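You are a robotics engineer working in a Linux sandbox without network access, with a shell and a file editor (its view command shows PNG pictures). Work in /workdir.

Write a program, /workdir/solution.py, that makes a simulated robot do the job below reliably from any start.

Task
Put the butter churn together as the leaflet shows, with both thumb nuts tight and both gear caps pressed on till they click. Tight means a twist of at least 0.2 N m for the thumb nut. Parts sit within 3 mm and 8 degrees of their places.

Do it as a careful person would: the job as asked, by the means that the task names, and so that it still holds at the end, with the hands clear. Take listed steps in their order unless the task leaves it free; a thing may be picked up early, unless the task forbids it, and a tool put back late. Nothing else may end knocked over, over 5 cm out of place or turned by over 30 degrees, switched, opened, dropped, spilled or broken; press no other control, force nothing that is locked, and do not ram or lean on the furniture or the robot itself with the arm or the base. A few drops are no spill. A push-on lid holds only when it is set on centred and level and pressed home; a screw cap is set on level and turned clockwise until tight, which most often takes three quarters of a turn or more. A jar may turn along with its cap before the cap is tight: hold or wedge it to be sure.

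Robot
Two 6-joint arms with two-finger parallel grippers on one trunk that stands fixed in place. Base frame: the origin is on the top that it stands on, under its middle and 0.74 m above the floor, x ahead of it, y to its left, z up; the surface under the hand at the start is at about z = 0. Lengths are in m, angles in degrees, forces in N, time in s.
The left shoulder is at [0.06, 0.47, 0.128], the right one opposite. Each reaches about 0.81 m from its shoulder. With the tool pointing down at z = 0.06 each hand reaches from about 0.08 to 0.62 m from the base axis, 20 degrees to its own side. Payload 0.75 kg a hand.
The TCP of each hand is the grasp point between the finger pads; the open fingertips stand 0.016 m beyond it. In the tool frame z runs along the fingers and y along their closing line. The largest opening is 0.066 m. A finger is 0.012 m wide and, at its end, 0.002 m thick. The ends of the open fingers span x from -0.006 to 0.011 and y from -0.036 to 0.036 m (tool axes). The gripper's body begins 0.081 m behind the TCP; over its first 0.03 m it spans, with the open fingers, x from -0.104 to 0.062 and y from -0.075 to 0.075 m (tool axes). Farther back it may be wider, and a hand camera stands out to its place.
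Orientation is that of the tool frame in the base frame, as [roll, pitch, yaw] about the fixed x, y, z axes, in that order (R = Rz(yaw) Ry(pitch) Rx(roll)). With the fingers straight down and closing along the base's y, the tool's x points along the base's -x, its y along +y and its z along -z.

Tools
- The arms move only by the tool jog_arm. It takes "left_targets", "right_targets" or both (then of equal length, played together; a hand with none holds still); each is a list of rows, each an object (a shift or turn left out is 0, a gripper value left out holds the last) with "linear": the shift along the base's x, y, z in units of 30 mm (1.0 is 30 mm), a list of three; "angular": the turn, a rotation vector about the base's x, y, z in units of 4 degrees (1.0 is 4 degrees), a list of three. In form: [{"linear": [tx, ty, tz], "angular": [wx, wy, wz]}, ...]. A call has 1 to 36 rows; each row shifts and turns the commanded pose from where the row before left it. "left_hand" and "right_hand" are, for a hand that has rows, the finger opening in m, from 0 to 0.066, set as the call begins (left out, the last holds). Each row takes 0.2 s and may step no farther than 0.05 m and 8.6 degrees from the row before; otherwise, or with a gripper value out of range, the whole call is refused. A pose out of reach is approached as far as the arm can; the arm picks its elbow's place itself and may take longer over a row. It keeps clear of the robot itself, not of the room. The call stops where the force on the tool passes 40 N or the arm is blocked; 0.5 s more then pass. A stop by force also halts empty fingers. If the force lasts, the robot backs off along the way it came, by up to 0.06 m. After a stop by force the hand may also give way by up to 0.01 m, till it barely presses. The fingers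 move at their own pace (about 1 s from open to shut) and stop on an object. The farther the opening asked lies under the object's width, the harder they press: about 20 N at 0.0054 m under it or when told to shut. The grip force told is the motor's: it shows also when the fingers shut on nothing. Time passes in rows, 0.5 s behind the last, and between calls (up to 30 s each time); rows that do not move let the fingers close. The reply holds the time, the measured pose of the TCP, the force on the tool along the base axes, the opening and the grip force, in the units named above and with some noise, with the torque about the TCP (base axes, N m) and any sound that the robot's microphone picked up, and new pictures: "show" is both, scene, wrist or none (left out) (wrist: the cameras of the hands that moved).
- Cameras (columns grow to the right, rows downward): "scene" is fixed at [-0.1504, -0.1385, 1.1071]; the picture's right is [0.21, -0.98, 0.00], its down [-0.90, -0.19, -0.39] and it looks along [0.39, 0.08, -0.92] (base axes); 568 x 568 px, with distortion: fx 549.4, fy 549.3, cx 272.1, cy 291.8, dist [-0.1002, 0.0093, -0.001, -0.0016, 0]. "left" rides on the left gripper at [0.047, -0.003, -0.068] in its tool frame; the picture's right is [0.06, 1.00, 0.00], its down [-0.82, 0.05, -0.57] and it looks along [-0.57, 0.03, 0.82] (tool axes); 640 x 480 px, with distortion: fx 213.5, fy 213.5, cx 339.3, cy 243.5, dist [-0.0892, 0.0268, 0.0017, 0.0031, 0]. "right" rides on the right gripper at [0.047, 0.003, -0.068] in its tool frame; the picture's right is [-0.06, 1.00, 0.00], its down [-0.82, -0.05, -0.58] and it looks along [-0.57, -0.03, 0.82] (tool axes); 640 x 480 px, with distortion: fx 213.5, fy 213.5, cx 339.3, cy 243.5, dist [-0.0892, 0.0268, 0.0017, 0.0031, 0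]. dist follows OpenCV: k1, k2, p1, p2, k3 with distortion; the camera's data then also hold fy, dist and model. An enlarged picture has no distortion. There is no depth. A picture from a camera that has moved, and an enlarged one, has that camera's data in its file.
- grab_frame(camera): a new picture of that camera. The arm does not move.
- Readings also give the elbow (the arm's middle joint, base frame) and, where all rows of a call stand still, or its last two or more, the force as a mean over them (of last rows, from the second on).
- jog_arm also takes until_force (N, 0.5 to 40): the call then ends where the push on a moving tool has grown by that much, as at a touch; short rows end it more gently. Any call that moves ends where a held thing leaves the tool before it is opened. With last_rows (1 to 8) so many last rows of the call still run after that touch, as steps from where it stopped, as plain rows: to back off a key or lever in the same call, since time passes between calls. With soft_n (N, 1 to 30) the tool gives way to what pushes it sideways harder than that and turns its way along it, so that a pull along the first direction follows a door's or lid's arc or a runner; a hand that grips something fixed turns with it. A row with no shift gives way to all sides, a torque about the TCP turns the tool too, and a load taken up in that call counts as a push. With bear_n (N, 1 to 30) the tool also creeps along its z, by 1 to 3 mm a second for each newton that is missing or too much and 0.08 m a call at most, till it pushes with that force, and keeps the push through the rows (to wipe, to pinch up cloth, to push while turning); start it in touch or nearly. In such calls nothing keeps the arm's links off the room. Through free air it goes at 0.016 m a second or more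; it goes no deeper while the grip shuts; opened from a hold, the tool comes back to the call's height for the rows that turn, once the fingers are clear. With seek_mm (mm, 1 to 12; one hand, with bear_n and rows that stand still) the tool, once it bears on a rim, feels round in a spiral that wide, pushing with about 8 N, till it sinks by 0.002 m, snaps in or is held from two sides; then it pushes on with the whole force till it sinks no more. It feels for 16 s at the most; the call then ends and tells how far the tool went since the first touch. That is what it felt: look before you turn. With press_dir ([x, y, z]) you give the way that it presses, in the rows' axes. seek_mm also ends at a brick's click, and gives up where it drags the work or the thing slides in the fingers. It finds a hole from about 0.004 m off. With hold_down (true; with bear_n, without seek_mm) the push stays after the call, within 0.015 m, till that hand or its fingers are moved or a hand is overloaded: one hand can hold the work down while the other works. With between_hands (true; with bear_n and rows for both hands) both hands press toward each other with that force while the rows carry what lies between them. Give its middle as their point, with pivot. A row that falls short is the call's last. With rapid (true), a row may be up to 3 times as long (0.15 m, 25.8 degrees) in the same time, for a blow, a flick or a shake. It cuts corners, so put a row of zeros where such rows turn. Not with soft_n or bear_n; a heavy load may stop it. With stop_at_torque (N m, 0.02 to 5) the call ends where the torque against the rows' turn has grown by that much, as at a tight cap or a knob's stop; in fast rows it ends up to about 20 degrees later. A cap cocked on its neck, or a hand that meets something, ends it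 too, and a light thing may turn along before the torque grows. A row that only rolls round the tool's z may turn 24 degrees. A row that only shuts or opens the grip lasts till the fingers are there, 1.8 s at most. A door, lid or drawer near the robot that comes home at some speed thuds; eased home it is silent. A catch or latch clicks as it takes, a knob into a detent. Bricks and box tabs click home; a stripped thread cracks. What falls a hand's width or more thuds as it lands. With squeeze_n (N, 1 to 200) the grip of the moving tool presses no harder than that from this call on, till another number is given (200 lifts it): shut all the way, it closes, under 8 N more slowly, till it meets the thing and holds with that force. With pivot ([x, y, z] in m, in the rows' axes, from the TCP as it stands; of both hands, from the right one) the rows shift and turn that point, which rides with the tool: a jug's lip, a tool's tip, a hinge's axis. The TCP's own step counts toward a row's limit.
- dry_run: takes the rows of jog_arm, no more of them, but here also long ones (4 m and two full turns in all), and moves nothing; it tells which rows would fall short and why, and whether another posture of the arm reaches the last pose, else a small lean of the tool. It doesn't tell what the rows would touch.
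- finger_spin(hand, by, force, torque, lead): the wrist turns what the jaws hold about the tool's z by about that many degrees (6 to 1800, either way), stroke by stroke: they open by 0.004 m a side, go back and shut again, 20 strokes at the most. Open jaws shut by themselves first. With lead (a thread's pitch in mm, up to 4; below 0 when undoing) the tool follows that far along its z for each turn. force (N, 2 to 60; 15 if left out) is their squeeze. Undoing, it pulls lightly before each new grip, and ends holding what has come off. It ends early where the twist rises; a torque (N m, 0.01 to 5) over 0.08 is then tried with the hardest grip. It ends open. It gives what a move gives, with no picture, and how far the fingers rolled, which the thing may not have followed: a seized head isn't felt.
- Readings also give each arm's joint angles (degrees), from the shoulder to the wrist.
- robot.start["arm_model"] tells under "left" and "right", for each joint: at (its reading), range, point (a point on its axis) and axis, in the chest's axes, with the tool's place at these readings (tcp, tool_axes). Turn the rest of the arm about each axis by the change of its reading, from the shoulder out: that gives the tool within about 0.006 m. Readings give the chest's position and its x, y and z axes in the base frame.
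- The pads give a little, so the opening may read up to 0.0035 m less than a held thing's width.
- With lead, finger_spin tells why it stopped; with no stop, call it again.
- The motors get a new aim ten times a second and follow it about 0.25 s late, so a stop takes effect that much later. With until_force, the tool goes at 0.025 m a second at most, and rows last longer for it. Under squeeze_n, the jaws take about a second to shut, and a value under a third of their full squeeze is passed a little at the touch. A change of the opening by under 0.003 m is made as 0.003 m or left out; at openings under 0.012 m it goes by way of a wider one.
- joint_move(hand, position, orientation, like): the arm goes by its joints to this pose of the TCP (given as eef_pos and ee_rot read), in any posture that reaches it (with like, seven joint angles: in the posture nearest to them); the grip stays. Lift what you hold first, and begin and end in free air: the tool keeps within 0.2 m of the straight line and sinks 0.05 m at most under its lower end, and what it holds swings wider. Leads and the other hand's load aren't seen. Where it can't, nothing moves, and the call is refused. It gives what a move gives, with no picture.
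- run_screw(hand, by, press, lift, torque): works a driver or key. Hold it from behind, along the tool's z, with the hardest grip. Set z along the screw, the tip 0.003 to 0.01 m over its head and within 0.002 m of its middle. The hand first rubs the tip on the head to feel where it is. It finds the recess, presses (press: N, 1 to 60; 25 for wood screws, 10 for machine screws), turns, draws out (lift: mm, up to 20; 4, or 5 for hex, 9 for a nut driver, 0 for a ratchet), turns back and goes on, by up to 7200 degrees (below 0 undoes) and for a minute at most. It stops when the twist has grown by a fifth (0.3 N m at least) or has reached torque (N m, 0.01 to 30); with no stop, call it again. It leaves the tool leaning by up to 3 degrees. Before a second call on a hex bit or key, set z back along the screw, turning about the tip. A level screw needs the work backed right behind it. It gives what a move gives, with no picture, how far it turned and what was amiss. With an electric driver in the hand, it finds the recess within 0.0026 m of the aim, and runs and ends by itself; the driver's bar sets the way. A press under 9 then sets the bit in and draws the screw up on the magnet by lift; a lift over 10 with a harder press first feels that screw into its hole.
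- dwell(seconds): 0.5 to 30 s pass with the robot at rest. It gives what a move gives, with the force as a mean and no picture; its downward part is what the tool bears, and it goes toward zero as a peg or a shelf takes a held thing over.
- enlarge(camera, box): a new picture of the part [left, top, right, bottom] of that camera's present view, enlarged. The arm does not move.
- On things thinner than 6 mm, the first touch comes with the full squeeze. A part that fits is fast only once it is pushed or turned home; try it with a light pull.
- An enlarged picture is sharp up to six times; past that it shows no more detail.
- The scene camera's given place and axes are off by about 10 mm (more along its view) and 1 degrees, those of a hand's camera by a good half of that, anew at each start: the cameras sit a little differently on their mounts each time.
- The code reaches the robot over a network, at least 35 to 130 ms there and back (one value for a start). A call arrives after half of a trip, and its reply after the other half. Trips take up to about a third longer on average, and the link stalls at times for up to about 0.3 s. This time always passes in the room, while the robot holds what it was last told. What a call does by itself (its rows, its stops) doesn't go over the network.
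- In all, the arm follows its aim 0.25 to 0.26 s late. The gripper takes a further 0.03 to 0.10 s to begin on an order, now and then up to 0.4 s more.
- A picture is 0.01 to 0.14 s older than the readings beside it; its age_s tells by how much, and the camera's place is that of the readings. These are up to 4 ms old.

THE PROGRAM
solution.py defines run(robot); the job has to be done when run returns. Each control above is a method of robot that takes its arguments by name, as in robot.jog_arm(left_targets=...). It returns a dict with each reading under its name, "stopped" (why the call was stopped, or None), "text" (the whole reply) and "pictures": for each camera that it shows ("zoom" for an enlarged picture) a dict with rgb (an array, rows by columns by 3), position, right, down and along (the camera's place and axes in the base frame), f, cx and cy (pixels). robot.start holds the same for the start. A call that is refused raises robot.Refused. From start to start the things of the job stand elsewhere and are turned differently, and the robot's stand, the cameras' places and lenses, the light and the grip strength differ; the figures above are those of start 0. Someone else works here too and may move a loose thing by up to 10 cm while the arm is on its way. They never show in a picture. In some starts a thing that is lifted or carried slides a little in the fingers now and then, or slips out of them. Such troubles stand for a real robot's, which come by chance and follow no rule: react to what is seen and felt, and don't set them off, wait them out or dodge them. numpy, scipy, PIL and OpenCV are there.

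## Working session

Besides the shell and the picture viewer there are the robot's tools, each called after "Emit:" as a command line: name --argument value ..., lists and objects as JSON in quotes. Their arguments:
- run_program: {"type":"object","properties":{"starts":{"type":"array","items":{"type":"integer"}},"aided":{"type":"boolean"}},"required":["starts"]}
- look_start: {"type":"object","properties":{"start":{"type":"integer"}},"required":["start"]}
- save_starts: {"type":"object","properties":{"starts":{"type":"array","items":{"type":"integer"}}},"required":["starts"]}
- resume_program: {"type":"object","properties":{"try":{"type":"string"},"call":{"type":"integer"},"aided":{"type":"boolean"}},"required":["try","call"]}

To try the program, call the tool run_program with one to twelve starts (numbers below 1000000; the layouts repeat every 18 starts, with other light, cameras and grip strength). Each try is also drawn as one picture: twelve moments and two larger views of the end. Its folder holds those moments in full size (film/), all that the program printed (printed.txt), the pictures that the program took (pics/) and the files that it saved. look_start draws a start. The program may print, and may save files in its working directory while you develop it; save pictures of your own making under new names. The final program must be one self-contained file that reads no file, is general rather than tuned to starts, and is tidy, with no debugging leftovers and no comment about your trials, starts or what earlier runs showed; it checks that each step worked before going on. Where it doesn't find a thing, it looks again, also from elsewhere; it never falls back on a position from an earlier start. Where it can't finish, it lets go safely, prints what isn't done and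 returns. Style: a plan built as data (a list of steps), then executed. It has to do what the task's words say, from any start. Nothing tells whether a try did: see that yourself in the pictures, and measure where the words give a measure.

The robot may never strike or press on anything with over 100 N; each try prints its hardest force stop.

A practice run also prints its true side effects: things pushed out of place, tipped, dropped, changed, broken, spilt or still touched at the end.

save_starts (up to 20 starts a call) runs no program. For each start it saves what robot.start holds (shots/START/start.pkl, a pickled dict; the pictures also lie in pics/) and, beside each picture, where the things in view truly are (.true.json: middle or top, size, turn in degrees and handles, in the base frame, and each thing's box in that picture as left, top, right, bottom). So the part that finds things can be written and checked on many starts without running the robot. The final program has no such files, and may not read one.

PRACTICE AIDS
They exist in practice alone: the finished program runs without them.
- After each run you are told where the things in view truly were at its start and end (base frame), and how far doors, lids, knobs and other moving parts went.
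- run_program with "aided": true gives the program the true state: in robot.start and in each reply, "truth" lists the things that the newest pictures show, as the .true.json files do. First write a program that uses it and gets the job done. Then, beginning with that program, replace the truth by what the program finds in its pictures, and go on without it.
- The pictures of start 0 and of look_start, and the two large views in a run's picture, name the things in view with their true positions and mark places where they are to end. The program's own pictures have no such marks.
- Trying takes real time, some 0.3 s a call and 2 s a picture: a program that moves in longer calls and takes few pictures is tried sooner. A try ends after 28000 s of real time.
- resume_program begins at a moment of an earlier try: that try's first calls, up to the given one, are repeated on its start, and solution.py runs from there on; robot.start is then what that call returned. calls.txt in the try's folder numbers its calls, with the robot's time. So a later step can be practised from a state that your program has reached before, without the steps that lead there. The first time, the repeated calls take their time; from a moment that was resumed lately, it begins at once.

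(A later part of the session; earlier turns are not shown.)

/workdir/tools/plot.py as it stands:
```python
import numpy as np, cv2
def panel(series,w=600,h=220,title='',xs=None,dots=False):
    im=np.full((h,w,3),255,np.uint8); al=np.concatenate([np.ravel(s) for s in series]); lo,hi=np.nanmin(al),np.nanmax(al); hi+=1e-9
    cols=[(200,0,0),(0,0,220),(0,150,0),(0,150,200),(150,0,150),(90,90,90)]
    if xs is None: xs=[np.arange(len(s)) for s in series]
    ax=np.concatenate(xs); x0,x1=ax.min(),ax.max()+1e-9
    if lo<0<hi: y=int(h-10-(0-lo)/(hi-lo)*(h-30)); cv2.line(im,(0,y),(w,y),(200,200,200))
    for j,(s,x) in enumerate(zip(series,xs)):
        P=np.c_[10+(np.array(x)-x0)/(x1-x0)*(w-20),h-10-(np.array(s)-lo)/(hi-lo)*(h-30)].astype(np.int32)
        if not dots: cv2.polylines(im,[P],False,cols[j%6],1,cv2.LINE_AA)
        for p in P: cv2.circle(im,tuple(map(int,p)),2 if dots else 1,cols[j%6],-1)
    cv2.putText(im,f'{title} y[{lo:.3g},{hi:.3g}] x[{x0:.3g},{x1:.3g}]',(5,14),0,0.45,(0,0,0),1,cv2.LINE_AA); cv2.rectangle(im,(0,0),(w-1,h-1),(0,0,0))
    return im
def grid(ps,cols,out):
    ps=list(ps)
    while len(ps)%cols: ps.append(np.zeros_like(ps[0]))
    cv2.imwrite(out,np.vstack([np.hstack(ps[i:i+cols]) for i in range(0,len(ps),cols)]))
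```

```bash
cd /workdir && cat src/70_measure.py src/80_hands.py
```

```text
# ---------------------------------------------------------------- close looks

CLOSE, FAR = (16, 10, 7, 5, 3), (6, 4, 3, 2.5, 2)
VIEWPOINTS = [(0, 0), *polar(22, np.arange(4) * 90), *polar(45, np.arange(8) * 45 + 22), *polar(75, np.arange(8) * 45)]


def merit(found):
    return (found.score - 0.15) * found.count ** 0.4


def rough_fits(views, shape, guesses, prior, reach, screens, reaches):
    """Fits from the guesses and from their likeliest shifts by up to `reach` mm, each with its
    guess; the best comes first."""
    starts = [(guess, guess) for guess in guesses] if len(guesses) < 20 else []
    shifted = [(score, guess, place) for guess in guesses if reach
               for score, place in slide(views[0], shape, guess, reach, screens, keep=2)]
    starts += [entry[1:] for entry in sorted(shifted, key=lambda entry: -entry[0])[:24]]
    found = [(fit(views, shape, place, prior, reaches, screens, guess), guess)
             for guess, place in starts or [(guesses[0], guesses[0])]]
    return sorted(found, key=lambda pair: -merit(pair[0]))


def best_fit(views, shape, guesses, prior, reach, screens=(), reaches=CLOSE):
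    rough = rough_fits(views, shape, guesses, prior, reach, screens, reaches[:2])
    fine = [fit(views, shape, found.place, prior, reaches[2:], screens, guess) for found, guess in rough[:5]]
    for found in fine:
        singles = [fit([view], shape, found.place, firmness(0.5, 0.5, 0.3, 0.3), reaches[2:], screens)
                   for view in views]
        found.score = sum(one.score * one.count for one in singles) / (sum(one.count for one in singles) + 1e-9)
    return max(fine, key=merit)


def triangulate(views, kind, place, reach, screens):
    """Moves the part to where the views' lines of sight to it meet. Gives that place, and the views
    each moved by the little that its line misses it."""
    middle, lines = apply(place, kind.middle), []
    for view in views:
        found, _ = rough_fits([view], kind.shape, [place], firmness(5, 5, 2, 2), reach, screens, CLOSE[1:4])[0]
        point = apply(found.place, kind.middle)
        ray = unit(point - view.eye)
        lines.append((np.eye(3) - np.outer(ray, ray), point - middle))
    way = np.linalg.solve(sum(across for across, _ in lines) + 0.003 * np.eye(3),
                          sum(across @ point for across, point in lines))
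    misses = [limited(across @ (way - point), 1.3) for across, point in lines]
    return pose(way) @ place, [view.shifted(miss) for view, miss in zip(views, misses)]


def spun(kind, place):
    """The place, and those near it that a fit could not tell from it by itself."""
    shares = (0, -1, 1) if 0 < kind.ripple < 45 else (0,)
    return [place @ turn(Z, share * kind.ripple / 3) for share in shares]


def insight(view, shape, place, point, radius):
    """How much the shape's edges near that point tell of its position, as an information matrix.
    It counts for little unless the picture holds all that is near."""
    trace = Trace(view, shape, place, limit=400)
    if not len(trace.points):
        return 1e-3 * np.eye(3)
    near = np.exp(-np.sum((apply(place, trace.points) - point) ** 2, 1) / radius ** 2)
    whole = view.shows(point + radius * np.vstack([np.eye(3), -np.eye(3)])).mean() ** 6
    slopes = trace.jacobian(place)[:, :3]
    return whole * (slopes.T * trace.weight * near) @ slopes + 1e-3 * np.eye(3)


def stereo(scene, arm, base, shape, place, points, radius):
    """Takes pictures of the shape round each of the points, from those two poses near `base` that
    tell most. The last ones taken come first."""
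    obstacles, options = scene.obstacles(), []
    for offset in VIEWPOINTS:
        tools = (shift(*offset, up) @ base for up in (0, 20, 45, 80))
        tool = next((t for t in tools if arm.slack(t) > 2 and scene.travel_room(arm, t, obstacles) > 17), None)
        if tool is not None:
            view = arm.foreseen(tool)
            options.append((tool, np.array([insight(view, shape, place, point, 0.7 * radius) for point in points])))
    pairs = sorted(combinations(options, 2), key=lambda two: np.einsum("kii->", np.linalg.inv(two[0][1] + two[1][1])))
    pair = next((two for two in pairs[:40] if all(arm.reaches(tool) for tool, _ in two)), None)
    if pair is None:
        raise Setback("there is no place to look from")
    views = []
    for tool, _ in sorted(pair, key=lambda option: -gap(option[0], base)):
        scene.travel(arm, tool)
        views += [arm.picture(point, radius) for point in points]
    return views[::-1]


def spins(kind):
    """Turns about the part's axis, so many that a fit from one of them finds the true one."""
    span = kind.period or kind.ripple
    if not span:
        return [np.eye(4)]
    return [turn(Z, spin) for spin in np.arange(0, span, np.clip(kind.ripple / 3, span / 32, 15))]


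def tumbles(kind):
    """Turns to all the directions that the part's axis may have."""
    count = int(np.clip(0.12 * kind.size ** 2, 70, 400)) if kind.tumble > 45 else 170
    heights = 1 - 2 * (np.arange(count) + 0.5) / count
    directions = np.c_[polar(np.sqrt(1 - heights ** 2), 137.508 * np.arange(count)), heights]
    rolls = spins(kind)[:{GEAR: 3, NUT: 1, SHAFT: 1}.get(kind)]
    return [swing(Z, direction) @ roll for direction in directions if angle_between(direction, Z) < kind.tumble + 3
            for roll in rolls]


def mistakable(kind):
    """Moves that leave much of the part's outline as it was."""
    if kind is SHAFT:
        return [shift(z=along) @ kind.turned(turn(X, flip)) for along in range(-24, 25, 6) for flip in (0, 180)]
    return spins(kind) + ([kind.turned(turn(X, 180))] if kind.tumble == 180 else [])


def find_pose(views, kind, guesses, reach, screens, rating):
    """Finds how a part of that kind lies: in each view alone, and then in all of them."""
    vague, rough = firmness(10, 10, 12, 8), firmness(4, 4, 8, 8)
    leads = [found.place for view in views
             for found, _ in rough_fits([view], kind.shape, guesses, vague, reach, screens, CLOSE[:3])[:2]]
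    best = []
    for _ in range(2):
        options = [triangulate(views, kind, place, reach, screens) for place in leads]
        options = [(fit(seen, kind.shape, place, rough, CLOSE, screens), seen) for place, seen in options]
        found, seen = max(options + best, key=lambda option: rating(option[0]))
        best = [(found, seen)]
        others = [found.place @ move for move in mistakable(kind)]
        leads = [best_fit(seen, kind.shape, others, firmness(4, 4, 5, 5), 3, screens).place]
    return found if kind is not GEAR else keyed(seen, found, screens)


def keyed(views, gear, screens=()):
    """The gear's fit, turned by whole teeth so that its square hole fits too."""
    firm = firmness(0.1, 0.1, 0.1, 0.5)
    scores = {spin: fit(views, GEAR_HOLE, gear.place @ turn(Z, spin), firm, (4, 3), screens).score
              for spin in (0, -GEAR.ripple, GEAR.ripple)}
    gear.place = gear.place @ turn(Z, max(scores, key=lambda spin: scores[spin] + 0.06 * (spin == 0)))
    return gear


def measure_loose(scene, arm, thing, base):
    """Finds how a loose part lies, and makes sure that it is the right part."""
    views = stereo(scene, arm, base, thing.kind.shape, thing.place, [thing.middle], 1.15 * thing.kind.size + 16)
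    thing.place, thing.seen_by = recognise(scene, views, thing), arm


def recognise(scene, views, thing):
    """The part's place in close views. A place where nothing would hold it up is believed less."""
    kind = thing.kind
    screens = [(other.kind.shape, other.place) for other in scene.fitted() if gap(other.place, thing.place) < 200]

    def rating(found):
        return merit(found) * (1 if scene.bears(kind, found.place, thing) else 0.5)

    def margin(found):
        plain = kind.size > 30 and angle_between(found.place[:3, 2], Z) < 12
        needed = 0.6 if not scene.bears(kind, found.place, thing) else 0.38 if plain else 0.46
        return found.score - needed + 0.04 * min(scene.letdowns(kind, thing.middle), 2)

    def search(other, middle, turns, reach=18):
        guesses = [scene.rested(other, pose(middle) @ axes @ pose(-other.middle)) for axes in turns]
        return find_pose(views, other, guesses, reach, screens, rating)

    known = pose(axes=thing.place)
    leaning = [turn(np.r_[polar(1, 45 * i), 0], tip) @ known for i in range(8) for tip in (7, 14) if kind.size > 30]
    found = search(kind, thing.middle, spun(kind, known) + spins(kind) + leaning)
    if margin(found) < 0.06 or kind.size < 20 and angle_between(found.place[:3, 2], Z) > 4:
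        found = max(found, search(kind, thing.middle, tumbles(kind)), key=rating)
    middle = apply(found.place, kind.middle)
    rivals = [search(other, middle, [pose(axes=found.place) @ spin for spin in spins(other)[:3]], 4)
              for other in LOOKALIKES if kind in LOOKALIKES and other is not kind]
    twins = [other for other in scene.fitted(kind) if np.linalg.norm(other.middle - middle) < 12]
    if margin(found) < 0 or found.count < 70 or twins or any(rival.score > found.score + 0.05 for rival in rivals):
        scene.false_hints.append((kind, thing.middle))
        raise Lost(f"the {kind.name} is not where it was seen")
    return kind.alike(found.place, swing(Z, Z + 0.3 * scene.homeward(middle)))


def measure_load(arm):
    """Finds how the part sits in the fingers; False if it cannot be made out."""
    thing, kind = arm.load, arm.load.kind
    if arm.opening < min(kind.width, kind.height) - 5:
        arm.unload()
        raise Lost(f"the {kind.name} is not in the fingers")
    view = arm.picture(apply(arm.tool @ thing.grip, kind.middle), 1.3 * kind.size + 4)
    view.screens = [screen for screen in view.screens if screen[0] is not kind.shape]
    found = best_fit([view], kind.shape, spun(kind, view.tool @ thing.grip), firmness(2, 2, 4, 5), 6)
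    if found.score < 0.5:
        pivots = [pose(PAD) @ turn(Y, tip) @ pose(-PAD) for tip in (-32, -20, -10, 10, 20, 32)]
        found = max(found, best_fit([view], kind.shape, [view.tool @ pivot @ thing.grip for pivot in pivots],
                                    firmness(4, 4, 6, 6), 10), key=merit)
    if kind is GEAR:
        found = keyed([view], found)
    if found.score > 0.36:
        thing.grip = inverse(view.tool) @ kind.alike(found.place, view.tool @ thing.grip)
    thing.place = view.tool @ thing.grip
    return found.score > 0.36


def churn_shape(scene):
    """All that is put together so far, in the stand's frame."""
    stand, *parts = scene.fitted()
    shape = STAND.shape
    for part in parts:
        within = inverse(stand.place) @ part.place
        shape = shape.joined(part.kind.shape, pose(within[:3, 3]) @ turn(Z, heading(within)))
    return shape


def churn_top(scene):
    return max(apply(part.place, part.kind.height * Z)[2] for part in scene.fitted())


def measure_churn(scene, views, spin, reach, screens=()):
    """Finds the place of the stand with all that is on it; `spin` is how well its turn is known."""
    shape, place = churn_shape(scene), scene.fitted(STAND)[0].place
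    level = pose(place[:3, 3]) @ turn(Z, heading(place))
    guesses = [level @ turn(Z, share * spin) for share in ((0, -2, 2) if spin > 1 else (0,))]
    found = best_fit(views, shape, guesses, firmness(reach / 2, 1.5, 0.05, spin), reach, screens)
    if found.score < 0.24:
        raise Lost("the stand is not where it was")
    move_churn(scene, found.place)


def move_churn(scene, place):
    correction = place @ inverse(scene.fitted(STAND)[0].place)
    for thing in {*scene.fitted(), *scene.seated.values()}:
        thing.place = correction @ thing.place


def measure_fitted(scene, views, thing, guesses, prior, reach):
    screens = [(other.kind.shape, other.place) for other in scene.fitted() if other is not thing]
    return best_fit(views, thing.kind.shape, guesses, prior, reach, screens)


# ---------------------------------------------------------------- taking and setting down

class Descent:
    """Lowers a tool on the plumb line through its goal. The arm is soft, so it has met something
    when it falls behind its command and reads more than the force of its own friction."""

    def __init__(self, arm, goal):
        self.arm, self.goal = arm, goal
        self.behind = self.friction = 0.0

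    @property
    def height(self):
        return self.arm.tool[2, 3] - self.goal[2, 3]

    @property
    def astray(self):
        return np.linalg.norm(self.arm.tool[:2, 3] - self.goal[:2, 3])

    @property
    def push(self):
        return self.arm.force[2] - self.friction

    def step(self, down, steering):
        before, miss = self.height, change(self.arm.tool, self.goal)
        self.arm.nudge(np.r_[steering * miss[:2], -down], 0.5 * miss[3:] * (steering > 0))
        self.behind = max(0.0, self.behind + down - (before - self.height))
        if before - self.height > 0.7 * down > 1:
            self.friction = np.clip(self.arm.force[2], 0, 6)
        if np.linalg.norm(self.arm.force) > 25:
            self.arm.nudge(0.6 * self.arm.force)
            raise Setback(f"the {self.arm.name} hand has met something")

    def approach(self, height, within):
        """Comes down through free air to that height, and at most `within` mm off the line."""
        for retreat in (10, 10, 0):
            for _ in range(16):
                room = self.height - height
                if room < 1.5 and self.astray < within or room < -1:
                    break
                self.step(np.clip(room / (1.5 if self.astray < within else 3), 0, 10), 0.6)
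            self.behind = 0.0
            if self.astray < within + 4 * (not retreat):
                return self.arm.relax()
            self.arm.nudge(retreat * Z)
        raise Setback(f"the {self.arm.name} hand does not get above its goal")

    def sink(self, height, stride=3.0, patience=8.0):
        """Goes on down to that height; False if something stops the tool first."""
        for _ in range(100):
            if self.height < height + 0.4:
                return True
            if self.push > patience or self.behind > (patience if self.push > 2 else 17):
                break
            self.step(np.clip(self.height - height + 0.5, 1.5, stride), 0.5 * (self.push < 2.5))
            self.behind *= 0.9
        return False

    def wiggle(self, point, degrees):
        """Turns to and fro about the plumb line through that point, and keeps the push meanwhile."""
        arm, before = self.arm, self.height
        arm.follow([arm.told(pose(point) @ turn(Z, degrees * np.sin(phase)) @ pose(-point) @ arm.tool)
                    for phase in np.linspace(0, 2 * np.pi, 21)[1:]])
        self.behind = max(0.0, self.behind - (before - self.height))

    def ease(self, extra=0.0):
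        self.arm.nudge((self.behind + extra) * Z)
        self.behind = 0.0


def headroom(thing):
    """How far above its grip the tool has to be for the fingertips to clear the part."""
    return apply(thing.place, thing.kind.hull.corners)[:, 2].max() + 8 - apply(thing.place, thing.kind.grip)[2]


def overlooking(point):
    return [upright(point, azimuth, lean) for azimuth in range(-180, 180, 20) for lean in (0, 20, 40)]


def look_at(scene, thing, way):
    """Looks closely at a loose part, if there is a way to take it then from above that grip."""
    if way.arm:
        arm, hover = way.arm, shift(z=headroom(thing) + 20) @ thing.place @ inverse(way.grip)
    else:
        arm, hover = Planner(scene, thing).best_pose(overlooking(thing.middle + (thing.kind.size + 45) * Z), 0, 66)
    scene.travel(arm, hover, 66)
    measure_loose(scene, arm, thing, hover)


def sight_posts(scene, lid, way):
    """The lid will hide the posts from the camera, so its hand measures them beforehand, from where
    it is to set the lid on."""
    arm, stand, screens = way.arm, scene.fitted(STAND)[0], [(LID.shape, lid.place)]
    hover = arm.raised(way.end @ inverse(way.grip), max(churn_top(scene) + 40, lid.middle[2] + 60))
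    scene.travel(arm, hover, 66)
    overview = arm.picture(apply(stand.place, 100 * Z), 110)
    measure_churn(scene, [overview], 2, 15, screens)
    studs = apply(stand.place, [(x, 0, STUD_TOP - 5) for x in (POST_SPAN, -POST_SPAN)])
    views = stereo(scene, arm, hover, churn_shape(scene), stand.place, studs, 32)
    measure_churn(scene, [overview, *views], 1, 6, screens)


def lift_clear(scene, arm):
    """Lifts the held part straight up, off any guide that it may be on."""
    thing = arm.load
    corners, obstacles = apply(arm.tool @ thing.grip, thing.kind.hull.corners), scene.obstacles()
    below = np.linalg.norm(obstacles[:, :2] - corners[:, :2].mean(0), axis=1) < thing.kind.radius
    rise = np.max(obstacles[below, 2], initial=0) + 15 - corners[:, 2].min()
    arm.go(shift(z=np.clip(rise, 20, 140)) @ arm.tool, 8)


def take(scene, thing, way):
    """Pinches the part and lifts it."""
    arm, tool, rise = way.arm, thing.place @ inverse(way.grip), headroom(thing)
    scene.misses.append((thing.kind, arm, tool))
    scene.travel(arm, shift(z=rise + 16) @ tool, way.jaws)
    thing.seen_by = None
    descent = Descent(arm, tool)
    descent.approach(rise, 1.5)
    if not descent.sink(-0.2, 6) and descent.height > 2.5:
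        raise Setback(f"the fingers met something beside the {thing.kind.name}")
    descent.ease()
    thing.origin, thing.grip, arm.load = thing.place, inverse(arm.tool) @ thing.place, thing
    arm.grip(0)
    if not measure_load(arm):
        let_go(arm, arm.tool[2, 3] + rise + 16)
        raise Setback(f"the {thing.kind.name} cannot be made out in the fingers")
    lift_clear(scene, arm)


def let_go(arm, height):
    """Opens the fingers a little and draws them straight up to that height."""
    width = arm.load.kind.width if arm.load else arm.opening
    arm.unload()
    arm.grip(width + 8)
    arm.go(shift(z=max(height - arm.tool[2, 3], 10)) @ arm.tool, 12)


def set_down(scene, arm, end, within=np.inf):
    """Sets the held part down and lets go; False if it is stopped more than `within` mm too high."""
    scene.travel(arm, shift(z=42) @ end @ inverse(arm.load.grip))
    for offset in ((0, 0), *polar(2, np.arange(4) * 90)):
        measure_load(arm)
        descent = Descent(arm, shift(*offset) @ end @ inverse(arm.load.grip))
        descent.approach(24, 1.2)
        descent.sink(6, 4)
        descent.sink(-8, patience=5)
        if descent.height < within:
            descent.ease()
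            let_go(arm, arm.tool[2, 3] + 35)
            return True
        descent.ease(16)
    return False


def set_down_at_once(arm):
    """Lowers the held part where the hand is, till it rests on something, and lets go."""
    descent = Descent(arm, shift(z=-arm.tool[2, 3]) @ arm.tool)
    descent.sink(0, 5)
    descent.ease()
    let_go(arm, arm.tool[2, 3] + 40)


def put_aside(scene, arm, seat):
    """Puts the held part back where it stood or, if it did not stand or has slid, on a bare spot."""
    lift_clear(scene, arm)
    thing, place = arm.load, seat.place(scene)
    planner, home = Planner(scene, thing), thing.origin
    stood = angle_between(home[:3, 2], Z) < 8 and home[2, 3] < PLATE_TOP + 5
    if stood and planner.best_end(arm, thing.grip, [(0, home, 30)])[0] < np.inf and set_down(scene, arm, home, 9):
        return
    for spot in planner.spots(place):
        cost, end = planner.best_end(arm, thing.grip, planner.ends_anyhow(spot, place, thing.grip))
        if cost < np.inf and arm.reaches(end @ inverse(thing.grip)):
            break
    else:
        end = home
    set_down(scene, arm, end)


def fetch(scene, seat):
    """Takes a part for that seat in a grip that suits it, setting it down on the way where that
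    helps. Gives the arm that holds it."""
    place = seat.place(scene)
    thing = min(scene.loose(seat.kind), key=lambda thing: gap(thing.place, place) + 1000 * thing.tries)
    thing.tries += 1
    sighted = [None]
    for _ in range(14):
        way = Planner(scene, thing).plan(seat)
        if thing.kind is LID and way.direct and way.arm not in sighted:
            sight_posts(scene, thing, way)
            sighted, thing.seen_by = [None, way.arm], None
        elif thing.seen_by is None or way.arm not in (thing.seen_by, None):
            look_at(scene, thing, way)
        elif way.arm:
            take(scene, thing, way)
            if way.direct:
                return way.arm
            set_down(scene, way.arm, way.end)
            scene.misses.pop()
        else:
            break
    thing.seen_by = None
    raise Setback(f"no hand can bring the {thing.kind.name} to its place")
```

```bash
cd /workdir && ls runs/039_start109/pics | tail -60 | tr '\n' ' '; echo; ls tools dev; sed -n 1,60p src/20_view.py
```

```text
819_zoom.json 819_zoom.png 828_zoom.json 828_zoom.png 841_zoom.json 841_zoom.png 850_zoom.json 850_zoom.png 861_zoom.json 861_zoom.png 872_zoom.json 872_zoom.png 886_zoom.json 886_zoom.png 902_zoom.json 902_zoom.png 912_zoom.json 912_zoom.png 927_zoom.json 927_zoom.png 942_zoom.json 942_zoom.png 958_zoom.json 958_zoom.png 960_zoom.json 960_zoom.png 961_zoom.json 961_zoom.png 965_zoom.json 965_zoom.png 967_zoom.json 967_zoom.png 970_left.json 970_left.png 972_left.json 972_left.png 974_left.json 974_left.png 976_left.json 976_left.png 978_left.json 978_left.png 980_left.json 980_left.png 982_left.json 982_left.png 985_right.json 985_right.png 987_right.json 987_right.png 989_right.json 989_right.png 991_right.json 991_right.png 994_right.json 994_right.png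 996_right.json 996_right.png 998_right.json 998_right.png 
dev:
base0.py
common.py
e1.py
e10.py
e2.py
e3.py
e4.py
e5.py
e6.py
e7.py
e8.py
e9.py
full.py
harness.py
lidonly.py
paddles.py
parts.py
resume.py
short.py
survey.py
watch.py

tools:
b1.py
bcol.py
build.py
bundle.py
caltest.py
churn.py
det.py
drift.py
dropped.py
ed.py
fake.py
fing.py
heights.py
lg.sh
lib.py
liddim.py
loose.py
loosestat.py
mock.py
models0.py
mont.py
pairs.py
par.sh
plans.py
plot.py
raw.py
rectest.py
replay.py
standdim.py
standvote.py
studytest.py
surv.py
tilted.py


# ---------------------------------------------------------------- pictures and fitting

@dataclass(eq=False)
class Image:
    rgb: np.ndarray

    @lru_cache(maxsize=8)
    def blurred(self, sigma):
        return cv2.GaussianBlur(self.rgb.astype(np.float32), (0, 0), sigma)

    @lru_cache(maxsize=3)
    def edge_layers(self, pitch):
        """For eight directions: how clearly the thinned image has an edge across it nearby."""
        image = self.blurred(0.8 * pitch)[::pitch, ::pitch]
        level = np.linalg.norm(image, axis=2) + 40
        du, dv = (cv2.Sobel(image, cv2.CV_32F, *order, scale=0.25) for order in ((1, 0), (0, 1)))
        uu, vv, uv = (np.sum(a * b, 2) / level ** 2 for a, b in ((du, du), (dv, dv), (du, dv)))
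        power = uu + vv
        clarity = power / (power + 0.06 ** 2)
        layers = (clarity * ((c * c * uu + 2 * c * s * uv + s * s * vv) / (power + 1e-9)) ** 4
                  for c, s in polar(1, np.arange(8) * 22.5).astype(np.float32))
        return [cv2.GaussianBlur(layer, (0, 0), 0.8) - 0.5 * cv2.blur(layer, (15, 15)) for layer in layers]


class View:
    """One picture with its lens; `frame` is the camera's pose."""

    def __init__(self, picture, frame=None):
        self.image = Image(picture["rgb"])
        self.height, self.width = picture["rgb"].shape[:2]
        self.focal = np.array([picture["f"], picture.get("fy", picture["f"])])
        self.centre = np.array([picture["cx"], picture["cy"]])
        self.distortion = np.array(picture.get("dist", np.zeros(5)), float)
        axes = np.c_[picture["right"], picture["down"], picture["along"]]
        self.frame = frame if frame is not None else pose(
            np.array(picture["position"]) * 1000, Rotation.from_matrix(axes).as_matrix())
        self.free = np.ones((self.height, self.width), np.uint8)
        self.screens = []

    def cover(self, hulls, frame):
        """Marks what those solids hide."""
        for hull in hulls:
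            corners = apply(frame, hull.corners)
            shares = np.linspace(0, 1, 12)[:, None, None, None]
            points = (corners[:, None] + shares * (corners - corners[:, None])).reshape(-1, 3)
            pixels = self.project(points[unit(points - self.eye) @ self.frame[:3, 2] > 0.35])
            outline = cv2.convexHull(np.clip(pixels, -3000, 3000).astype(np.int32))
            cv2.fillConvexPoly(self.free, outline, 0)
            cv2.polylines(self.free, [outline], True, 0, 5)

    @property
    def eye(self):
        return self.frame[:3, 3]

    def shifted(self, way):
        result = copy(self)
        result.frame = pose(way) @ self.frame
        return result
```

```bash
cd /workdir && cat src/40_arm.py src/60_scene.py
```

```text
# ---------------------------------------------------------------- arms

ELBOW_ROOM = 566


class Linkage:
    """An arm's geometry. Its six angles, in degrees, are waist, shoulder and elbow, then roll,
    pitch and spin of the wrist; all are zero when the arm points straight ahead."""

    TOOL = pose(axes=np.array([[0, 0, 1.0], [0, 1, 0], [-1, 0, 0]]))

    def __init__(self, model, chest_height):
        points = np.array(model["point"]) * 1000
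        tcp = np.array(model["tcp"]) * 1000
        self.shoulder = points[1] + chest_height * Z
        self.upper, self.fore, self.hand = np.linalg.norm(np.diff([*points[[1, 3, 5]], tcp], axis=0), axis=1)
        start = self.angles(pose(tcp + chest_height * Z, np.array(model["tool_axes"]).T))
        real = [0, 1, 3, 4, 5, 6]
        self.limits = np.array(model["range"])[real]
        self.limits[1:3] += (start - np.array(model["at"])[real])[1:3, None]
        self.limits[4, 1] -= 5

    def frames(self, angles):
        """The frames of upper arm, forearm and tool."""
        upper = pose(self.shoulder) @ turn(Z, angles[0]) @ turn(Y, angles[1])
        fore = upper @ shift(x=self.upper) @ turn(Y, angles[2]) @ turn(X, angles[3])
        wrist = fore @ shift(x=self.fore) @ turn(Y, angles[4]) @ turn(X, angles[5])
        return upper, fore, wrist @ shift(x=self.hand) @ self.TOOL

    def tool(self, angles):
        return self.frames(angles)[2]

    def angles(self, tool):
        x, y, z = tool[:3, 3] - self.hand * tool[:3, 2] - self.shoulder
        bend = np.arccos(np.clip((x * x + y * y + z * z - self.upper ** 2 - self.fore ** 2)
                                 / (2 * self.upper * self.fore), -1, 1))
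        rise = (np.arctan2(z, np.hypot(x, y))
                + np.arctan2(self.fore * np.sin(bend), self.upper + self.fore * np.cos(bend)))
        waist = np.arctan2(y, x)
        rest = (rotation(waist * Z) @ rotation((bend - rise) * Y)).T @ tool[:3, :3] @ self.TOOL[:3, :3].T
        return np.degrees([waist, -rise, bend, np.arctan2(rest[1, 0], -rest[2, 0]),
                           np.arccos(np.clip(rest[0, 0], -1, 1)), np.arctan2(rest[0, 1], rest[0, 2])])

    def slack(self, angles):
        """About how many degrees the arm is from a joint's end, from full stretch, from a straight
        wrist, and from an elbow that sticks out over the table's end."""
        elbow = self.shoulder[1] + self.upper * np.cos(np.radians(angles[1])) * np.sin(np.radians(angles[0]))
        return min(np.min(angles - self.limits[:, 0]), np.min(self.limits[:, 1] - angles),
                   (angles[2] - 20) / 2, angles[4] - 12, 100 - abs(angles[3]), (ELBOW_ROOM - abs(elbow)) / 4)


class Arm:
    """One arm with its hand camera. Poses are true ones unless they are called readings; `aim` is
    the direction that the fingers are told to have."""

    SAG = 1.35

    def __init__(self, robot, name):
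        self.robot, self.name = robot, name
        self.linkage = Linkage(robot.start["arm_model"][name], round(1000 * robot.start["chest position"][2]))
        self.offsets = np.zeros(6)
        self.flange = np.eye(4)
        self.lens = View(robot.start["pictures"][name])
        self.clicks = 0
        self.note(robot.start)
        self.mount = self.told_mount = inverse(self.reading) @ self.lens.frame
        self.mount_score = 0.0
        self.aim = self.unsagged()
        self.jaws = self.opening
        self.load = None

    def note(self, reply):
        axes = Rotation.from_euler("xyz", reply[f"{self.name}_ee_rot"], degrees=True).as_matrix()
        self.reading = pose(1000 * np.array(reply[f"{self.name}_eef_pos"]), axes)
        self.force = np.array(reply[f"{self.name}_wrist_force"])
        self.opening = 1000 * reply[f"{self.name}_opening"]
        return self.listen(reply)

    def listen(self, reply):
        heard = [line for line in reply["text"].splitlines() if line.startswith("heard")]
        self.clicks += any("click" in line or "snap" in line for line in heard)
        return reply

    def unsagged(self):
        """The direction that the fingers would have if the joints did not give under the arm's weight."""
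        hinge = np.cross(Z, self.reading[:3, 3] - self.linkage.shoulder)
        return apply(turn(hinge, -self.SAG), self.reading[:3, 2])

    def unload(self):
        if self.load:
            self.load.place = self.tool @ self.load.grip
            self.load.grip = self.load = None

    def true(self, reading):
        return self.linkage.tool(self.linkage.angles(reading) + self.offsets) @ self.flange

    def angles(self, tool):
        """The angles that the motors read when the tool truly is at that pose."""
        return self.linkage.angles(tool @ inverse(self.flange)) - self.offsets

    def told(self, tool):
        return self.linkage.tool(self.angles(tool))

    @property
    def tool(self):
        return self.true(self.reading)

    def slack(self, tool):
        return self.linkage.slack(self.angles(tool))

    def reaches(self, tool):
        """Whether the arm can take that pose; close to its own base the robot is asked, with a margin."""
        slack = self.slack(tool)
        if slack < 2 or self.angles(tool)[2] < 130:
            return slack >= 2
        inward = unit((self.linkage.shoulder - tool[:3, 3]) * [1, 1, 0])
        here, there = self.linkage.angles(self.reading), self.angles(pose(10 * inward - 6 * Z) @ tool)
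        stops = [self.linkage.tool(here + share * (there - here)) for share in np.linspace(0, 1, 7)]
        steps = [change(*pair) for pair in zip(stops, stops[1:])]
        return "fall short" not in self.robot.dry_run(**{f"{self.name}_targets": as_rows(steps)})["text"]

    def raised(self, tool, height, inward=0.0):
        """That pose at least so high, and drawn toward the shoulder as asked or as reach demands."""
        home = (self.linkage.shoulder - tool[:3, 3]) * [1, 1, 0]
        inward = min(inward, max(np.linalg.norm(home) - 220, 0))
        for extra in range(0, 200, 10):
            result = pose(max(height - tool[2, 3], 0) * Z + (inward + extra) * unit(home)) @ tool
            if self.slack(result) > min(3, self.slack(tool) - 0.01):
                return result
        return tool

    def sweep(self, first, last):
        """Joint angles from first to last, in steps that a row can take."""
        shares = np.linspace(0, 1, 7)
        tools = [self.linkage.tool(first + share * (last - first)) for share in shares]
        count = int(6 * max(max(gap(a, b) / 36, twist(a, b) / 7.5) for a, b in zip(tools, tools[1:]))) + 1
        return [first + (last - first) * (i + 1) / count for i in range(count)]

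    def play(self, steps, jaws=None, **options):
        """Moves the command by the steps, one for each row: a shift and a rotation vector in base
        axes. Tells whether the rows were ended by the twist that was asked for."""
        if jaws is not None:
            self.jaws = float(np.clip(jaws, 0, 66))
            options[f"{self.name}_hand"] = self.jaws / 1000
        for batch in np.split(np.array(steps), range(36, len(steps), 36)):
            reply = self.note(self.robot.jog_arm(**{f"{self.name}_targets": as_rows(batch)}, **options))
            if reply["stopped"] or "out of reach" in reply["text"]:
                return self.ended_early(reply["stopped"] or "")
            for step in batch:
                self.aim = rotation(step[3:]) @ self.aim
        return False

    def ended_early(self, reason):
        self.aim = self.unsagged()
        twisted, slipped = "the torque grew" in reason, "left the tool" in reason
        if slipped and self.load:
            self.unload()
            raise Lost(f"a part slipped out of the {self.name} hand")
        if reason and not twisted and not slipped:
            raise Bump(f"the {self.name} arm was stopped: {reason}")
        return twisted

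    def follow(self, readings, jaws=None):
        self.play([change(*pair) for pair in zip([self.reading] + readings, readings)], jaws)

    def go(self, goal, stride):
        """Moves straight toward the goal, by as much as the tool is short of it."""
        self.follow(between(self.reading, self.told(goal), stride))

    def nudge(self, way, spin=(0, 0, 0)):
        self.play([np.r_[limited(way, 40), limited(spin, np.radians(5))]])

    def relax(self):
        """Takes back the sideways pull that was needed to overcome the joints' friction."""
        self.nudge(limited(0.5 * self.force * [1, 1, 0], 3.5))

    def settle(self, goal, within):
        """Works the tool through the joints' friction to a goal close by."""
        for _ in range(8):
            if gap(self.tool, goal) > within:
                self.nudge(*np.split(0.8 * change(self.tool, goal), 2))
        self.relax()

    def back_off(self):
        """Takes a push away, till the tool begins to rise."""
        height = self.reading[2, 3]
        for _ in range(12):
            if self.reading[2, 3] < height + 3:
                self.nudge(10 * Z)

    @property
    def spin(self):
        return self.linkage.angles(self.reading)[5]

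    def roll(self, degrees, stride, way=(0, 0, 0), **options):
        """Turns the hand about its own axis, clockwise as seen from the wrist, and shifts it meanwhile."""
        count = int(abs(degrees) / stride) + 1
        return self.play([np.r_[way, self.aim * np.radians(degrees)] / count] * count, **options)

    def hold(self, rows, **options):
        self.play(np.zeros((rows, 6)), **options)

    def grip(self, jaws):
        """Opens or shuts the fingers and waits for them."""
        self.hold(2 + int(abs(jaws - self.opening) / 15), jaws=jaws)

    def picture(self, around=None, radius=0.0):
        """A new picture, if asked enlarged to a ball round that point."""
        if around is None:
            picture = self.listen(self.robot.grab_frame(camera=self.name))["pictures"][self.name]
        else:
            self.lens.frame = self.tool @ self.mount
            half = np.clip(radius * self.lens.scale(around), 40, 230) * np.array([4 / 3, 1])
            size = np.array([self.lens.width, self.lens.height])
            middle = np.clip(self.lens.project(around), half, size - half)
            box = np.r_[middle - half, middle + half].round().astype(int).tolist()
            picture = self.listen(self.robot.enlarge(camera=self.name, box=box))["pictures"]["zoom"]
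        view = View(picture)
        view.arm, view.reading = self, view.frame @ inverse(self.told_mount)
        view.screens = self.screens(self.posed(view).tool)
        return view

    def survey_picture(self):
        """A new picture of the whole view, with the fingers marked on it."""
        view = self.picture()
        view.cover(fingers(round(self.opening)), view.tool)
        view.screens = view.screens[len(fingers(0)):]
        return view

    def screens(self, tool):
        """What rides with the hand and hides things from its camera."""
        load = [(self.load.kind.shape, tool @ self.load.grip)] if self.load else []
        return [(finger, tool) for finger in fingers(round(self.opening))] + load

    def foreseen(self, tool):
        """The camera's view from that pose, without a picture."""
        view = copy(self.lens)
        view.frame, view.screens = tool @ self.mount, self.screens(tool)
        return view

    def posed(self, view):
        view.tool = self.true(view.reading)
        view.frame = view.tool @ self.mount
        return view


def as_rows(steps):
    return [{"linear": (step[:3] / 30).tolist(), "angular": (np.degrees(step[3:]) / 4).tolist()}
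            for step in np.array(steps)]


def gap(first, second):
    return np.linalg.norm(first[:3, 3] - second[:3, 3])


def twist(first, second):
    """The angle of the turn from one pose to another."""
    return np.degrees(np.linalg.norm(change(first, second)[3:]))


def change(start, end):
    """The shift and the rotation vector, in base axes, from one pose to another."""
    return np.r_[end[:3, 3] - start[:3, 3], rotation_vector(end[:3, :3] @ start[:3, :3].T)]


def between(start, end, stride):
    """Poses along the straight way, the end included."""
    way, spin = np.split(change(start, end), 2)
    count = int(max(gap(start, end) / stride, twist(start, end) / 7)) + 1
    return [pose(start[:3, 3] + share * way, rotation(share * spin) @ start[:3, :3])
            for share in np.arange(1, count + 1) / count]


def upright(position, azimuth=0.0, lean=0.0):
    """A tool pose with the fingers down. The camera looks toward the azimuth; a lean tips the
    fingers that way too."""
    return pose(position) @ turn(Z, azimuth) @ turn(Y, 180 - lean)


# ---------------------------------------------------------------- the table and the ways over it

@dataclass(eq=False)
class Thing:
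    """A part. While an arm holds it, `grip` is its pose in that arm's tool frame and `origin` where it
    lay. It is `seen_by` the arm that has measured it since it was last touched, and `fitted` once
    it has been seen on its seat. A cap has `clicked` once it was heard to go home."""

    kind: Kind
    place: np.ndarray
    grip: np.ndarray = None
    origin: np.ndarray = None
    fitted: bool = False
    clicked: bool = False
    seen_by: Arm = None
    tries: int = 0

    @property
    def middle(self):
        return apply(self.place, self.kind.middle)

    @property
    def tilt(self):
        return angle_between(self.place[:3, 2], Z)


def placed(frame, balls):
    return np.c_[apply(frame, balls[:, :3]), balls[:, 3]]


BOARD_BALLS = {name: shape.balls() for name, shape in BOARDS.items()}
BOARD_BALLS["dasher board"] = np.vstack([BOARD_BALLS["dasher board"], HOLDER_SHAPE.balls()])
LEAFLET_BALLS = np.array([(0.454 * up + 6, y, 0.891 * up, 8) for up in range(0, 300, 14) for y in range(-210, 211, 15)])
MAST_BALLS = [(0, 0, z, 60 if z < 60 else 35) for z in range(0, 500, 20)]
FOOT_BALLS = [(60 + x, side * 470 + y, z, 10) for side in (1, -1) for radius, z in ((98, 10), (60, 45), (60, 70))
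              for x, y in polar(radius, np.arange(0, 360, 8))]


class Scene:
    """What is known of the table: the fixed things, the parts and the arms."""

    def __init__(self, robot):
        self.robot = robot
        self.arms = [Arm(robot, "left"), Arm(robot, "right")]
        self.boards = {}
        self.clutter = np.zeros((0, 4))
        self.things = []
        self.seated = {}
        self.false_hints = []
        self.misses = []
        self.stalls = []
        self.surveys = 0

    def fitted(self, kind=None):
        return [thing for thing in self.things if thing.fitted and kind in (None, thing.kind)]

    def loose(self, kind):
        return [thing for thing in self.things if thing.kind is kind and thing not in self.seated.values()]

    def doubt(self, kind, arm, tool):
        """A cost for a grip that is like those that have failed."""
        return 4 * sum((other, hand) == (kind, arm) and twist(tried, tool) < 28 for other, hand, tried in self.misses)

    def shyness(self, arm, goal):
        """A cost for working with that arm where it has failed in this step."""
        return 3 * sum(hand is arm and gap(place, goal) < 40 for hand, place in self.stalls) ** 2

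    def letdowns(self, kind, point):
        """How often a close look has found no such part at that point."""
        return sum(other is kind and np.linalg.norm(hint - point) < 15 for other, hint in self.false_hints)

    def homeward(self, point):
        """The level direction from the point to the nearer shoulder."""
        return unit(min(((arm.linkage.shoulder - point) * [1, 1, 0] for arm in self.arms), key=np.linalg.norm))

    def obstacles(self, *without):
        boards = [placed(place, BOARD_BALLS[name]) for name, place in self.boards.items()]
        parts = [placed(thing.place, thing.kind.balls) for thing in self.things
                 if thing.grip is None and thing not in without]
        return np.vstack([MAST_BALLS, FOOT_BALLS, self.clutter, *boards, *parts])

    def ground(self, points):
        """The height of the table, board or plate under the points."""
        heights = np.zeros(np.shape(points)[:-1])
        slabs = [(place, BOARD_SIZES[name], BOARD_HEIGHT) for name, place in self.boards.items()]
        for place, size, top in slabs + [(stand.place, PLATE_SIZE, PLATE_TOP) for stand in self.fitted(STAND)]:
            heights[np.all(np.abs(apply(inverse(place), points)[..., :2]) < np.array(size) / 2, -1)] = top
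        return heights

    def rested(self, kind, place):
        """That place raised or lowered till the part touches the ground, if it is near the ground."""
        points = apply(place, kind.balls[:, :3])
        height = np.min(points[:, 2] - kind.balls[:, 3] * (kind is SHAFT) - self.ground(points))
        return shift(z=-height * (height < 12)) @ place

    def bears(self, kind, place, *without):
        """Whether a part could rest in that place: balanced on the ground, or against something."""
        points, middle = apply(place, kind.hull.corners), apply(place, kind.middle)
        lowest, obstacles = points[points[:, 2].argmin()], self.obstacles(*without)
        feet = cv2.convexHull(np.float32(points[points[:, 2] < lowest[2] + 3, :2]))
        balanced = cv2.pointPolygonTest(feet, middle[:2], True) > -6 and abs(lowest[2] - self.ground(lowest)) < 7
        propped = np.min(kind.hull.distance(apply(inverse(place), obstacles[:, :3])) - obstacles[:, 3]) < 5
        return lowest[2] > -7 and (balanced or propped)

    def room(self, hulls, frame, obstacles):
        """How far those solids are from the nearest obstacle or from the ground."""
        corners = apply(frame, np.vstack([hull.corners for hull in hulls]))
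        near = obstacles[np.all((obstacles[:, :3] > corners.min(0) - 70) & (obstacles[:, :3] < corners.max(0) + 70), 1)]
        local = apply(inverse(frame), near[:, :3])
        return min(np.min(corners[:, 2] - self.ground(corners)),
                   *(np.min(hull.distance(local) - near[:, 3], initial=40) for hull in hulls))

    def body_room(self, arm, tool, obstacles):
        upper, fore, _ = arm.linkage.frames(arm.angles(tool))
        tall = obstacles[obstacles[:, 2] > 90]
        links = [self.room([ARM_LINK], link, tall) for link in (upper, fore)]
        return min(self.room(GRIPPER_BODY, tool, obstacles), *links)

    def travel_room(self, arm, tool, obstacles):
        opening = round(max(arm.opening, arm.jaws))
        rooms = [self.body_room(arm, tool, obstacles), self.room(fingers(opening), tool, obstacles)]
        if arm.load:
            rooms.append(self.room([arm.load.kind.hull], tool @ arm.load.grip, obstacles))
        return min(rooms)

    def route(self, arm, goal):
        """The lowest way to the goal that keeps clear of everything, as legs of joint angles."""
        obstacles = self.obstacles()
        ends = [arm.tool, goal]
        rooms = [self.travel_room(arm, end, obstacles) for end in ends]
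        best, best_margin = None, -np.inf
        heights = 0, 80, 120, 160, 200, 240, 280, 310
        for height, inward, ahead in (*product(heights, (0, 90), [0]), *product(heights, [0], [270])):
            high = [arm.raised(shift(max(ahead - end[0, 3], 0) * (ahead > 0)) @ end, height, inward) for end in ends]
            stops = [arm.angles(end) for end in (ends[0], *high, goal)]
            legs = [arm.sweep(a, b) for a, b in zip(stops, stops[1:]) if np.abs(b - a).max() > 0.01]
            margin = np.inf
            for angles in sum(legs, []):
                tool = arm.linkage.tool(angles + arm.offsets)
                needed = min(25, *(room + 0.2 * gap(tool, end) - 2 for room, end in zip(rooms, ends)))
                margin = min(margin, (self.travel_room(arm, tool, obstacles) - needed) / max(needed, 8))
                if margin < min(best_margin, 0):
                    break
            if margin > best_margin:
                best, best_margin = legs, margin
            if margin >= 0:
                break
        if best_margin < -1:
            raise Setback(f"the {arm.name} arm has no free way")
        return best

    def travel(self, arm, goal, jaws=None):
        """Takes the arm to the goal, once the other arm is out of the way."""
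        self.park(self.arms[arm is self.arms[0]])
        self.move(arm, goal, jaws)

    def move(self, arm, goal, jaws=None):
        if jaws is not None:
            arm.jaws = jaws
        for _ in range(3):
            readings = [arm.linkage.tool(angles) for leg in self.route(arm, goal) for angles in leg + leg[-1:]]
            arm.follow(readings or [arm.reading], jaws)
            if gap(arm.tool, goal) < 25 and twist(arm.tool, goal) < 8:
                return
        raise Setback(f"the {arm.name} arm did not get where it was going")

    def park(self, arm):
        goal = upright((240, np.sign(arm.linkage.shoulder[1]) * 540, 260))
        if gap(arm.tool, goal) > 30:
            self.move(arm, goal, 66)
```

```bash
cd /workdir && ls runs/039_start109/pics | grep png | sed 's/_.*//' | sort -n | tail -32 | tr '\n' ' '; echo; cat tools/lib.py | head -60; cat runs/039_start109/pics/1748_zoom.json | head -40; cat tools/mont.py
```

```text
1587 1589 1601 1604 1606 1608 1610 1630 1632 1633 1638 1640 1641 1659 1661 1662 1666 1668 1680 1683 1685 1687 1689 1714 1716 1717 1721 1723 1724 1745 1747 1748 
import glob, pickle, sys, json, os
sys.path.insert(0,'/workdir/tools')
from plot import *
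for f in sorted(glob.glob('/workdir/src/*.py')): exec(compile(open(f).read(),f,'exec'))
np.set_printoptions(precision=2,suppress=True,linewidth=200)
def draw(view,items,screens=(),im=None,k=1):
    if im is None: im=cv2.resize(view.image.rgb[...,::-1].copy(),None,fx=k,fy=k,interpolation=cv2.INTER_CUBIC)
    for j,(shape,place) in enumerate(items):
        t=Trace(view,shape,place,screens,limit=3000)
        for p,w,c in zip(t.pixels,t.weight,t.contour):
            cv2.circle(im,tuple(((p+0.5)*k*16-8).astype(int).tolist()),14,[(0,255,0),(255,0,255),(255,255,0)][j%3] if c else (0,255,255),-1,cv2.LINE_AA,4)
    return im
def label(im,s): cv2.putText(im,s,(3,14),0,0.5,(0,0,0),3); cv2.putText(im,s,(3,14),0,0.5,(255,255,255),1); return im
def crop(im,c,w,h,out=None):
    u,v=int(c[0]-w/2),int(c[1]-h/2); M=np.float32([[1,0,-u],[0,1,-v]]); im=cv2.warpAffine(im,M,(int(w),int(h)))
    return im if out is None else cv2.resize(im,out,interpolation=cv2.INTER_AREA if out[0]<w else cv2.INTER_CUBIC)
{"position": [0.3314, -0.0436, 0.2715], "right": [-0.4555, 0.8885, 0.0568], "down": [0.5316, 0.2203, 0.8178], "along": [0.714, 0.4027, -0.5727], "f": 206.6, "cx": 346.4, "cy": 256.3, "age_s": 0.026}import sys
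from PIL import Image
out=sys.argv[1]; cols=int(sys.argv[2]); sc=float(sys.argv[3]); fs=sys.argv[4:]
ims=[Image.open(f).convert('RGB') for f in fs]
ims=[i.resize((int(i.width*sc),int(i.height*sc)),Image.LANCZOS) for i in ims]
w=max(i.width for i in ims); h=max(i.height for i in ims)
W=Image.new('RGB',(w*cols,h*((len(ims)+cols-1)//cols)))
for j,i in enumerate(ims): W.paste(i,(w*(j%cols),h*(j//cols)))
W.save(out)
```

```bash
cd /workdir && sed -n 1575,1760p runs/039_start109/calls.txt | cut -c1-170
```

```text
1575 1914.5 s jog_arm
1576 1914.5 s enlarge
1577 1917.0 s jog_arm
1578 1917.0 s enlarge
1579 1917.1 s enlarge
1580 1925.5 s jog_arm
1581 1926.2 s jog_arm
1582 1927.0 s jog_arm
1583 1927.7 s jog_arm
1584 1928.5 s jog_arm
1585 1929.3 s jog_arm
1586 1930.1 s jog_arm
1587 1930.8 s jog_arm
1588 1931.6 s jog_arm
1589 1932.3 s jog_arm
1590 1933.0 s jog_arm
1591 1933.8 s jog_arm
1592 1934.5 s jog_arm
1593 1935.7 s jog_arm
1594 1936.8 s jog_arm
1595 1938.5 s jog_arm
1596 1940.7 s jog_arm
1597 1940.8 s enlarge
1598 1943.2 s jog_arm
1599 1943.2 s enlarge
1600 1943.3 s enlarge
1601 1955.9 s jog_arm
1602 1958.9 s jog_arm
1603 1961.2 s jog_arm
1604 1961.2 s enlarge
1605 1963.4 s jog_arm
1606 1963.4 s enlarge
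1607 1970.2 s jog_arm
1608 1971.0 s jog_arm
1609 1971.7 s jog_arm
1610 1972.5 s jog_arm
1611 1973.2 s jog_arm
1612 1973.9 s jog_arm
1613 1974.7 s jog_arm
1614 1975.4 s jog_arm
1615 1976.2 s jog_arm
1616 1976.9 s jog_arm
1617 1978.6 s jog_arm
1618 1978.7 s enlarge
1619 1979.9 s jog_arm
1620 1985.4 s jog_arm
1621 1985.5 s enlarge
1622 1988.7 s jog_arm
1623 1988.7 s enlarge
1624 1991.9 s jog_arm
1625 1992.0 s enlarge
1626 1995.2 s jog_arm
1627 1995.2 s enlarge
1628 1996.1 s jog_arm
1629 1996.8 s jog_arm
1630 1997.5 s jog_arm
1631 1998.3 s jog_arm
1632 1999.0 s jog_arm
1633 1999.8 s jog_arm
1634 2000.5 s jog_arm
1635 2001.2 s jog_arm
1636 2002.0 s jog_arm
1637 2002.7 s jog_arm
1638 2003.5 s jog_arm
1639 2004.2 s jog_arm
1640 2005.0 s jog_arm
1641 2005.7 s jog_arm
1642 2006.4 s jog_arm
1643 2007.2 s jog_arm
1644 2007.9 s jog_arm
1645 2008.7 s jog_arm
1646 2009.4 s jog_arm
1647 2010.1 s jog_arm
1648 2011.3 s jog_arm
1649 2012.8 s jog_arm
1650 2014.2 s jog_arm
1651 2014.3 s enlarge
1652 2017.5 s jog_arm
1653 2017.5 s enlarge
1654 2017.5 s enlarge
1655 2028.7 s jog_arm
1656 2033.9 s jog_arm
1657 2035.4 s jog_arm
1658 2035.4 s enlarge
1659 2036.8 s jog_arm
1660 2036.8 s enlarge
1661 2036.9 s enlarge
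1662 2044.3 s jog_arm
1663 2045.0 s jog_arm
1664 2045.8 s jog_arm
1665 2046.5 s jog_arm
1666 2047.3 s jog_arm
1667 2048.0 s jog_arm
1668 2048.8 s jog_arm
1669 2049.5 s jog_arm
1670 2050.2 s jog_arm
1671 2051.2 s jog_arm
1672 2051.9 s jog_arm
1673 2052.7 s jog_arm
1674 2056.2 s jog_arm
1675 2056.9 s jog_arm
1676 2057.7 s jog_arm
1677 2058.4 s jog_arm
1678 2059.6 s jog_arm
1679 2060.7 s jog_arm
1680 2062.4 s jog_arm
1681 2063.9 s jog_arm
1682 2063.9 s enlarge
1683 2065.3 s jog_arm
1684 2065.3 s enlarge
1685 2065.4 s enlarge
1686 2076.9 s jog_arm
```

Emit:
save_starts --starts '[109]'

```text
shots/109: start.pkl, pics/000_scene.true.json, pics/000_right.true.json, pics/000_left.true.json
```

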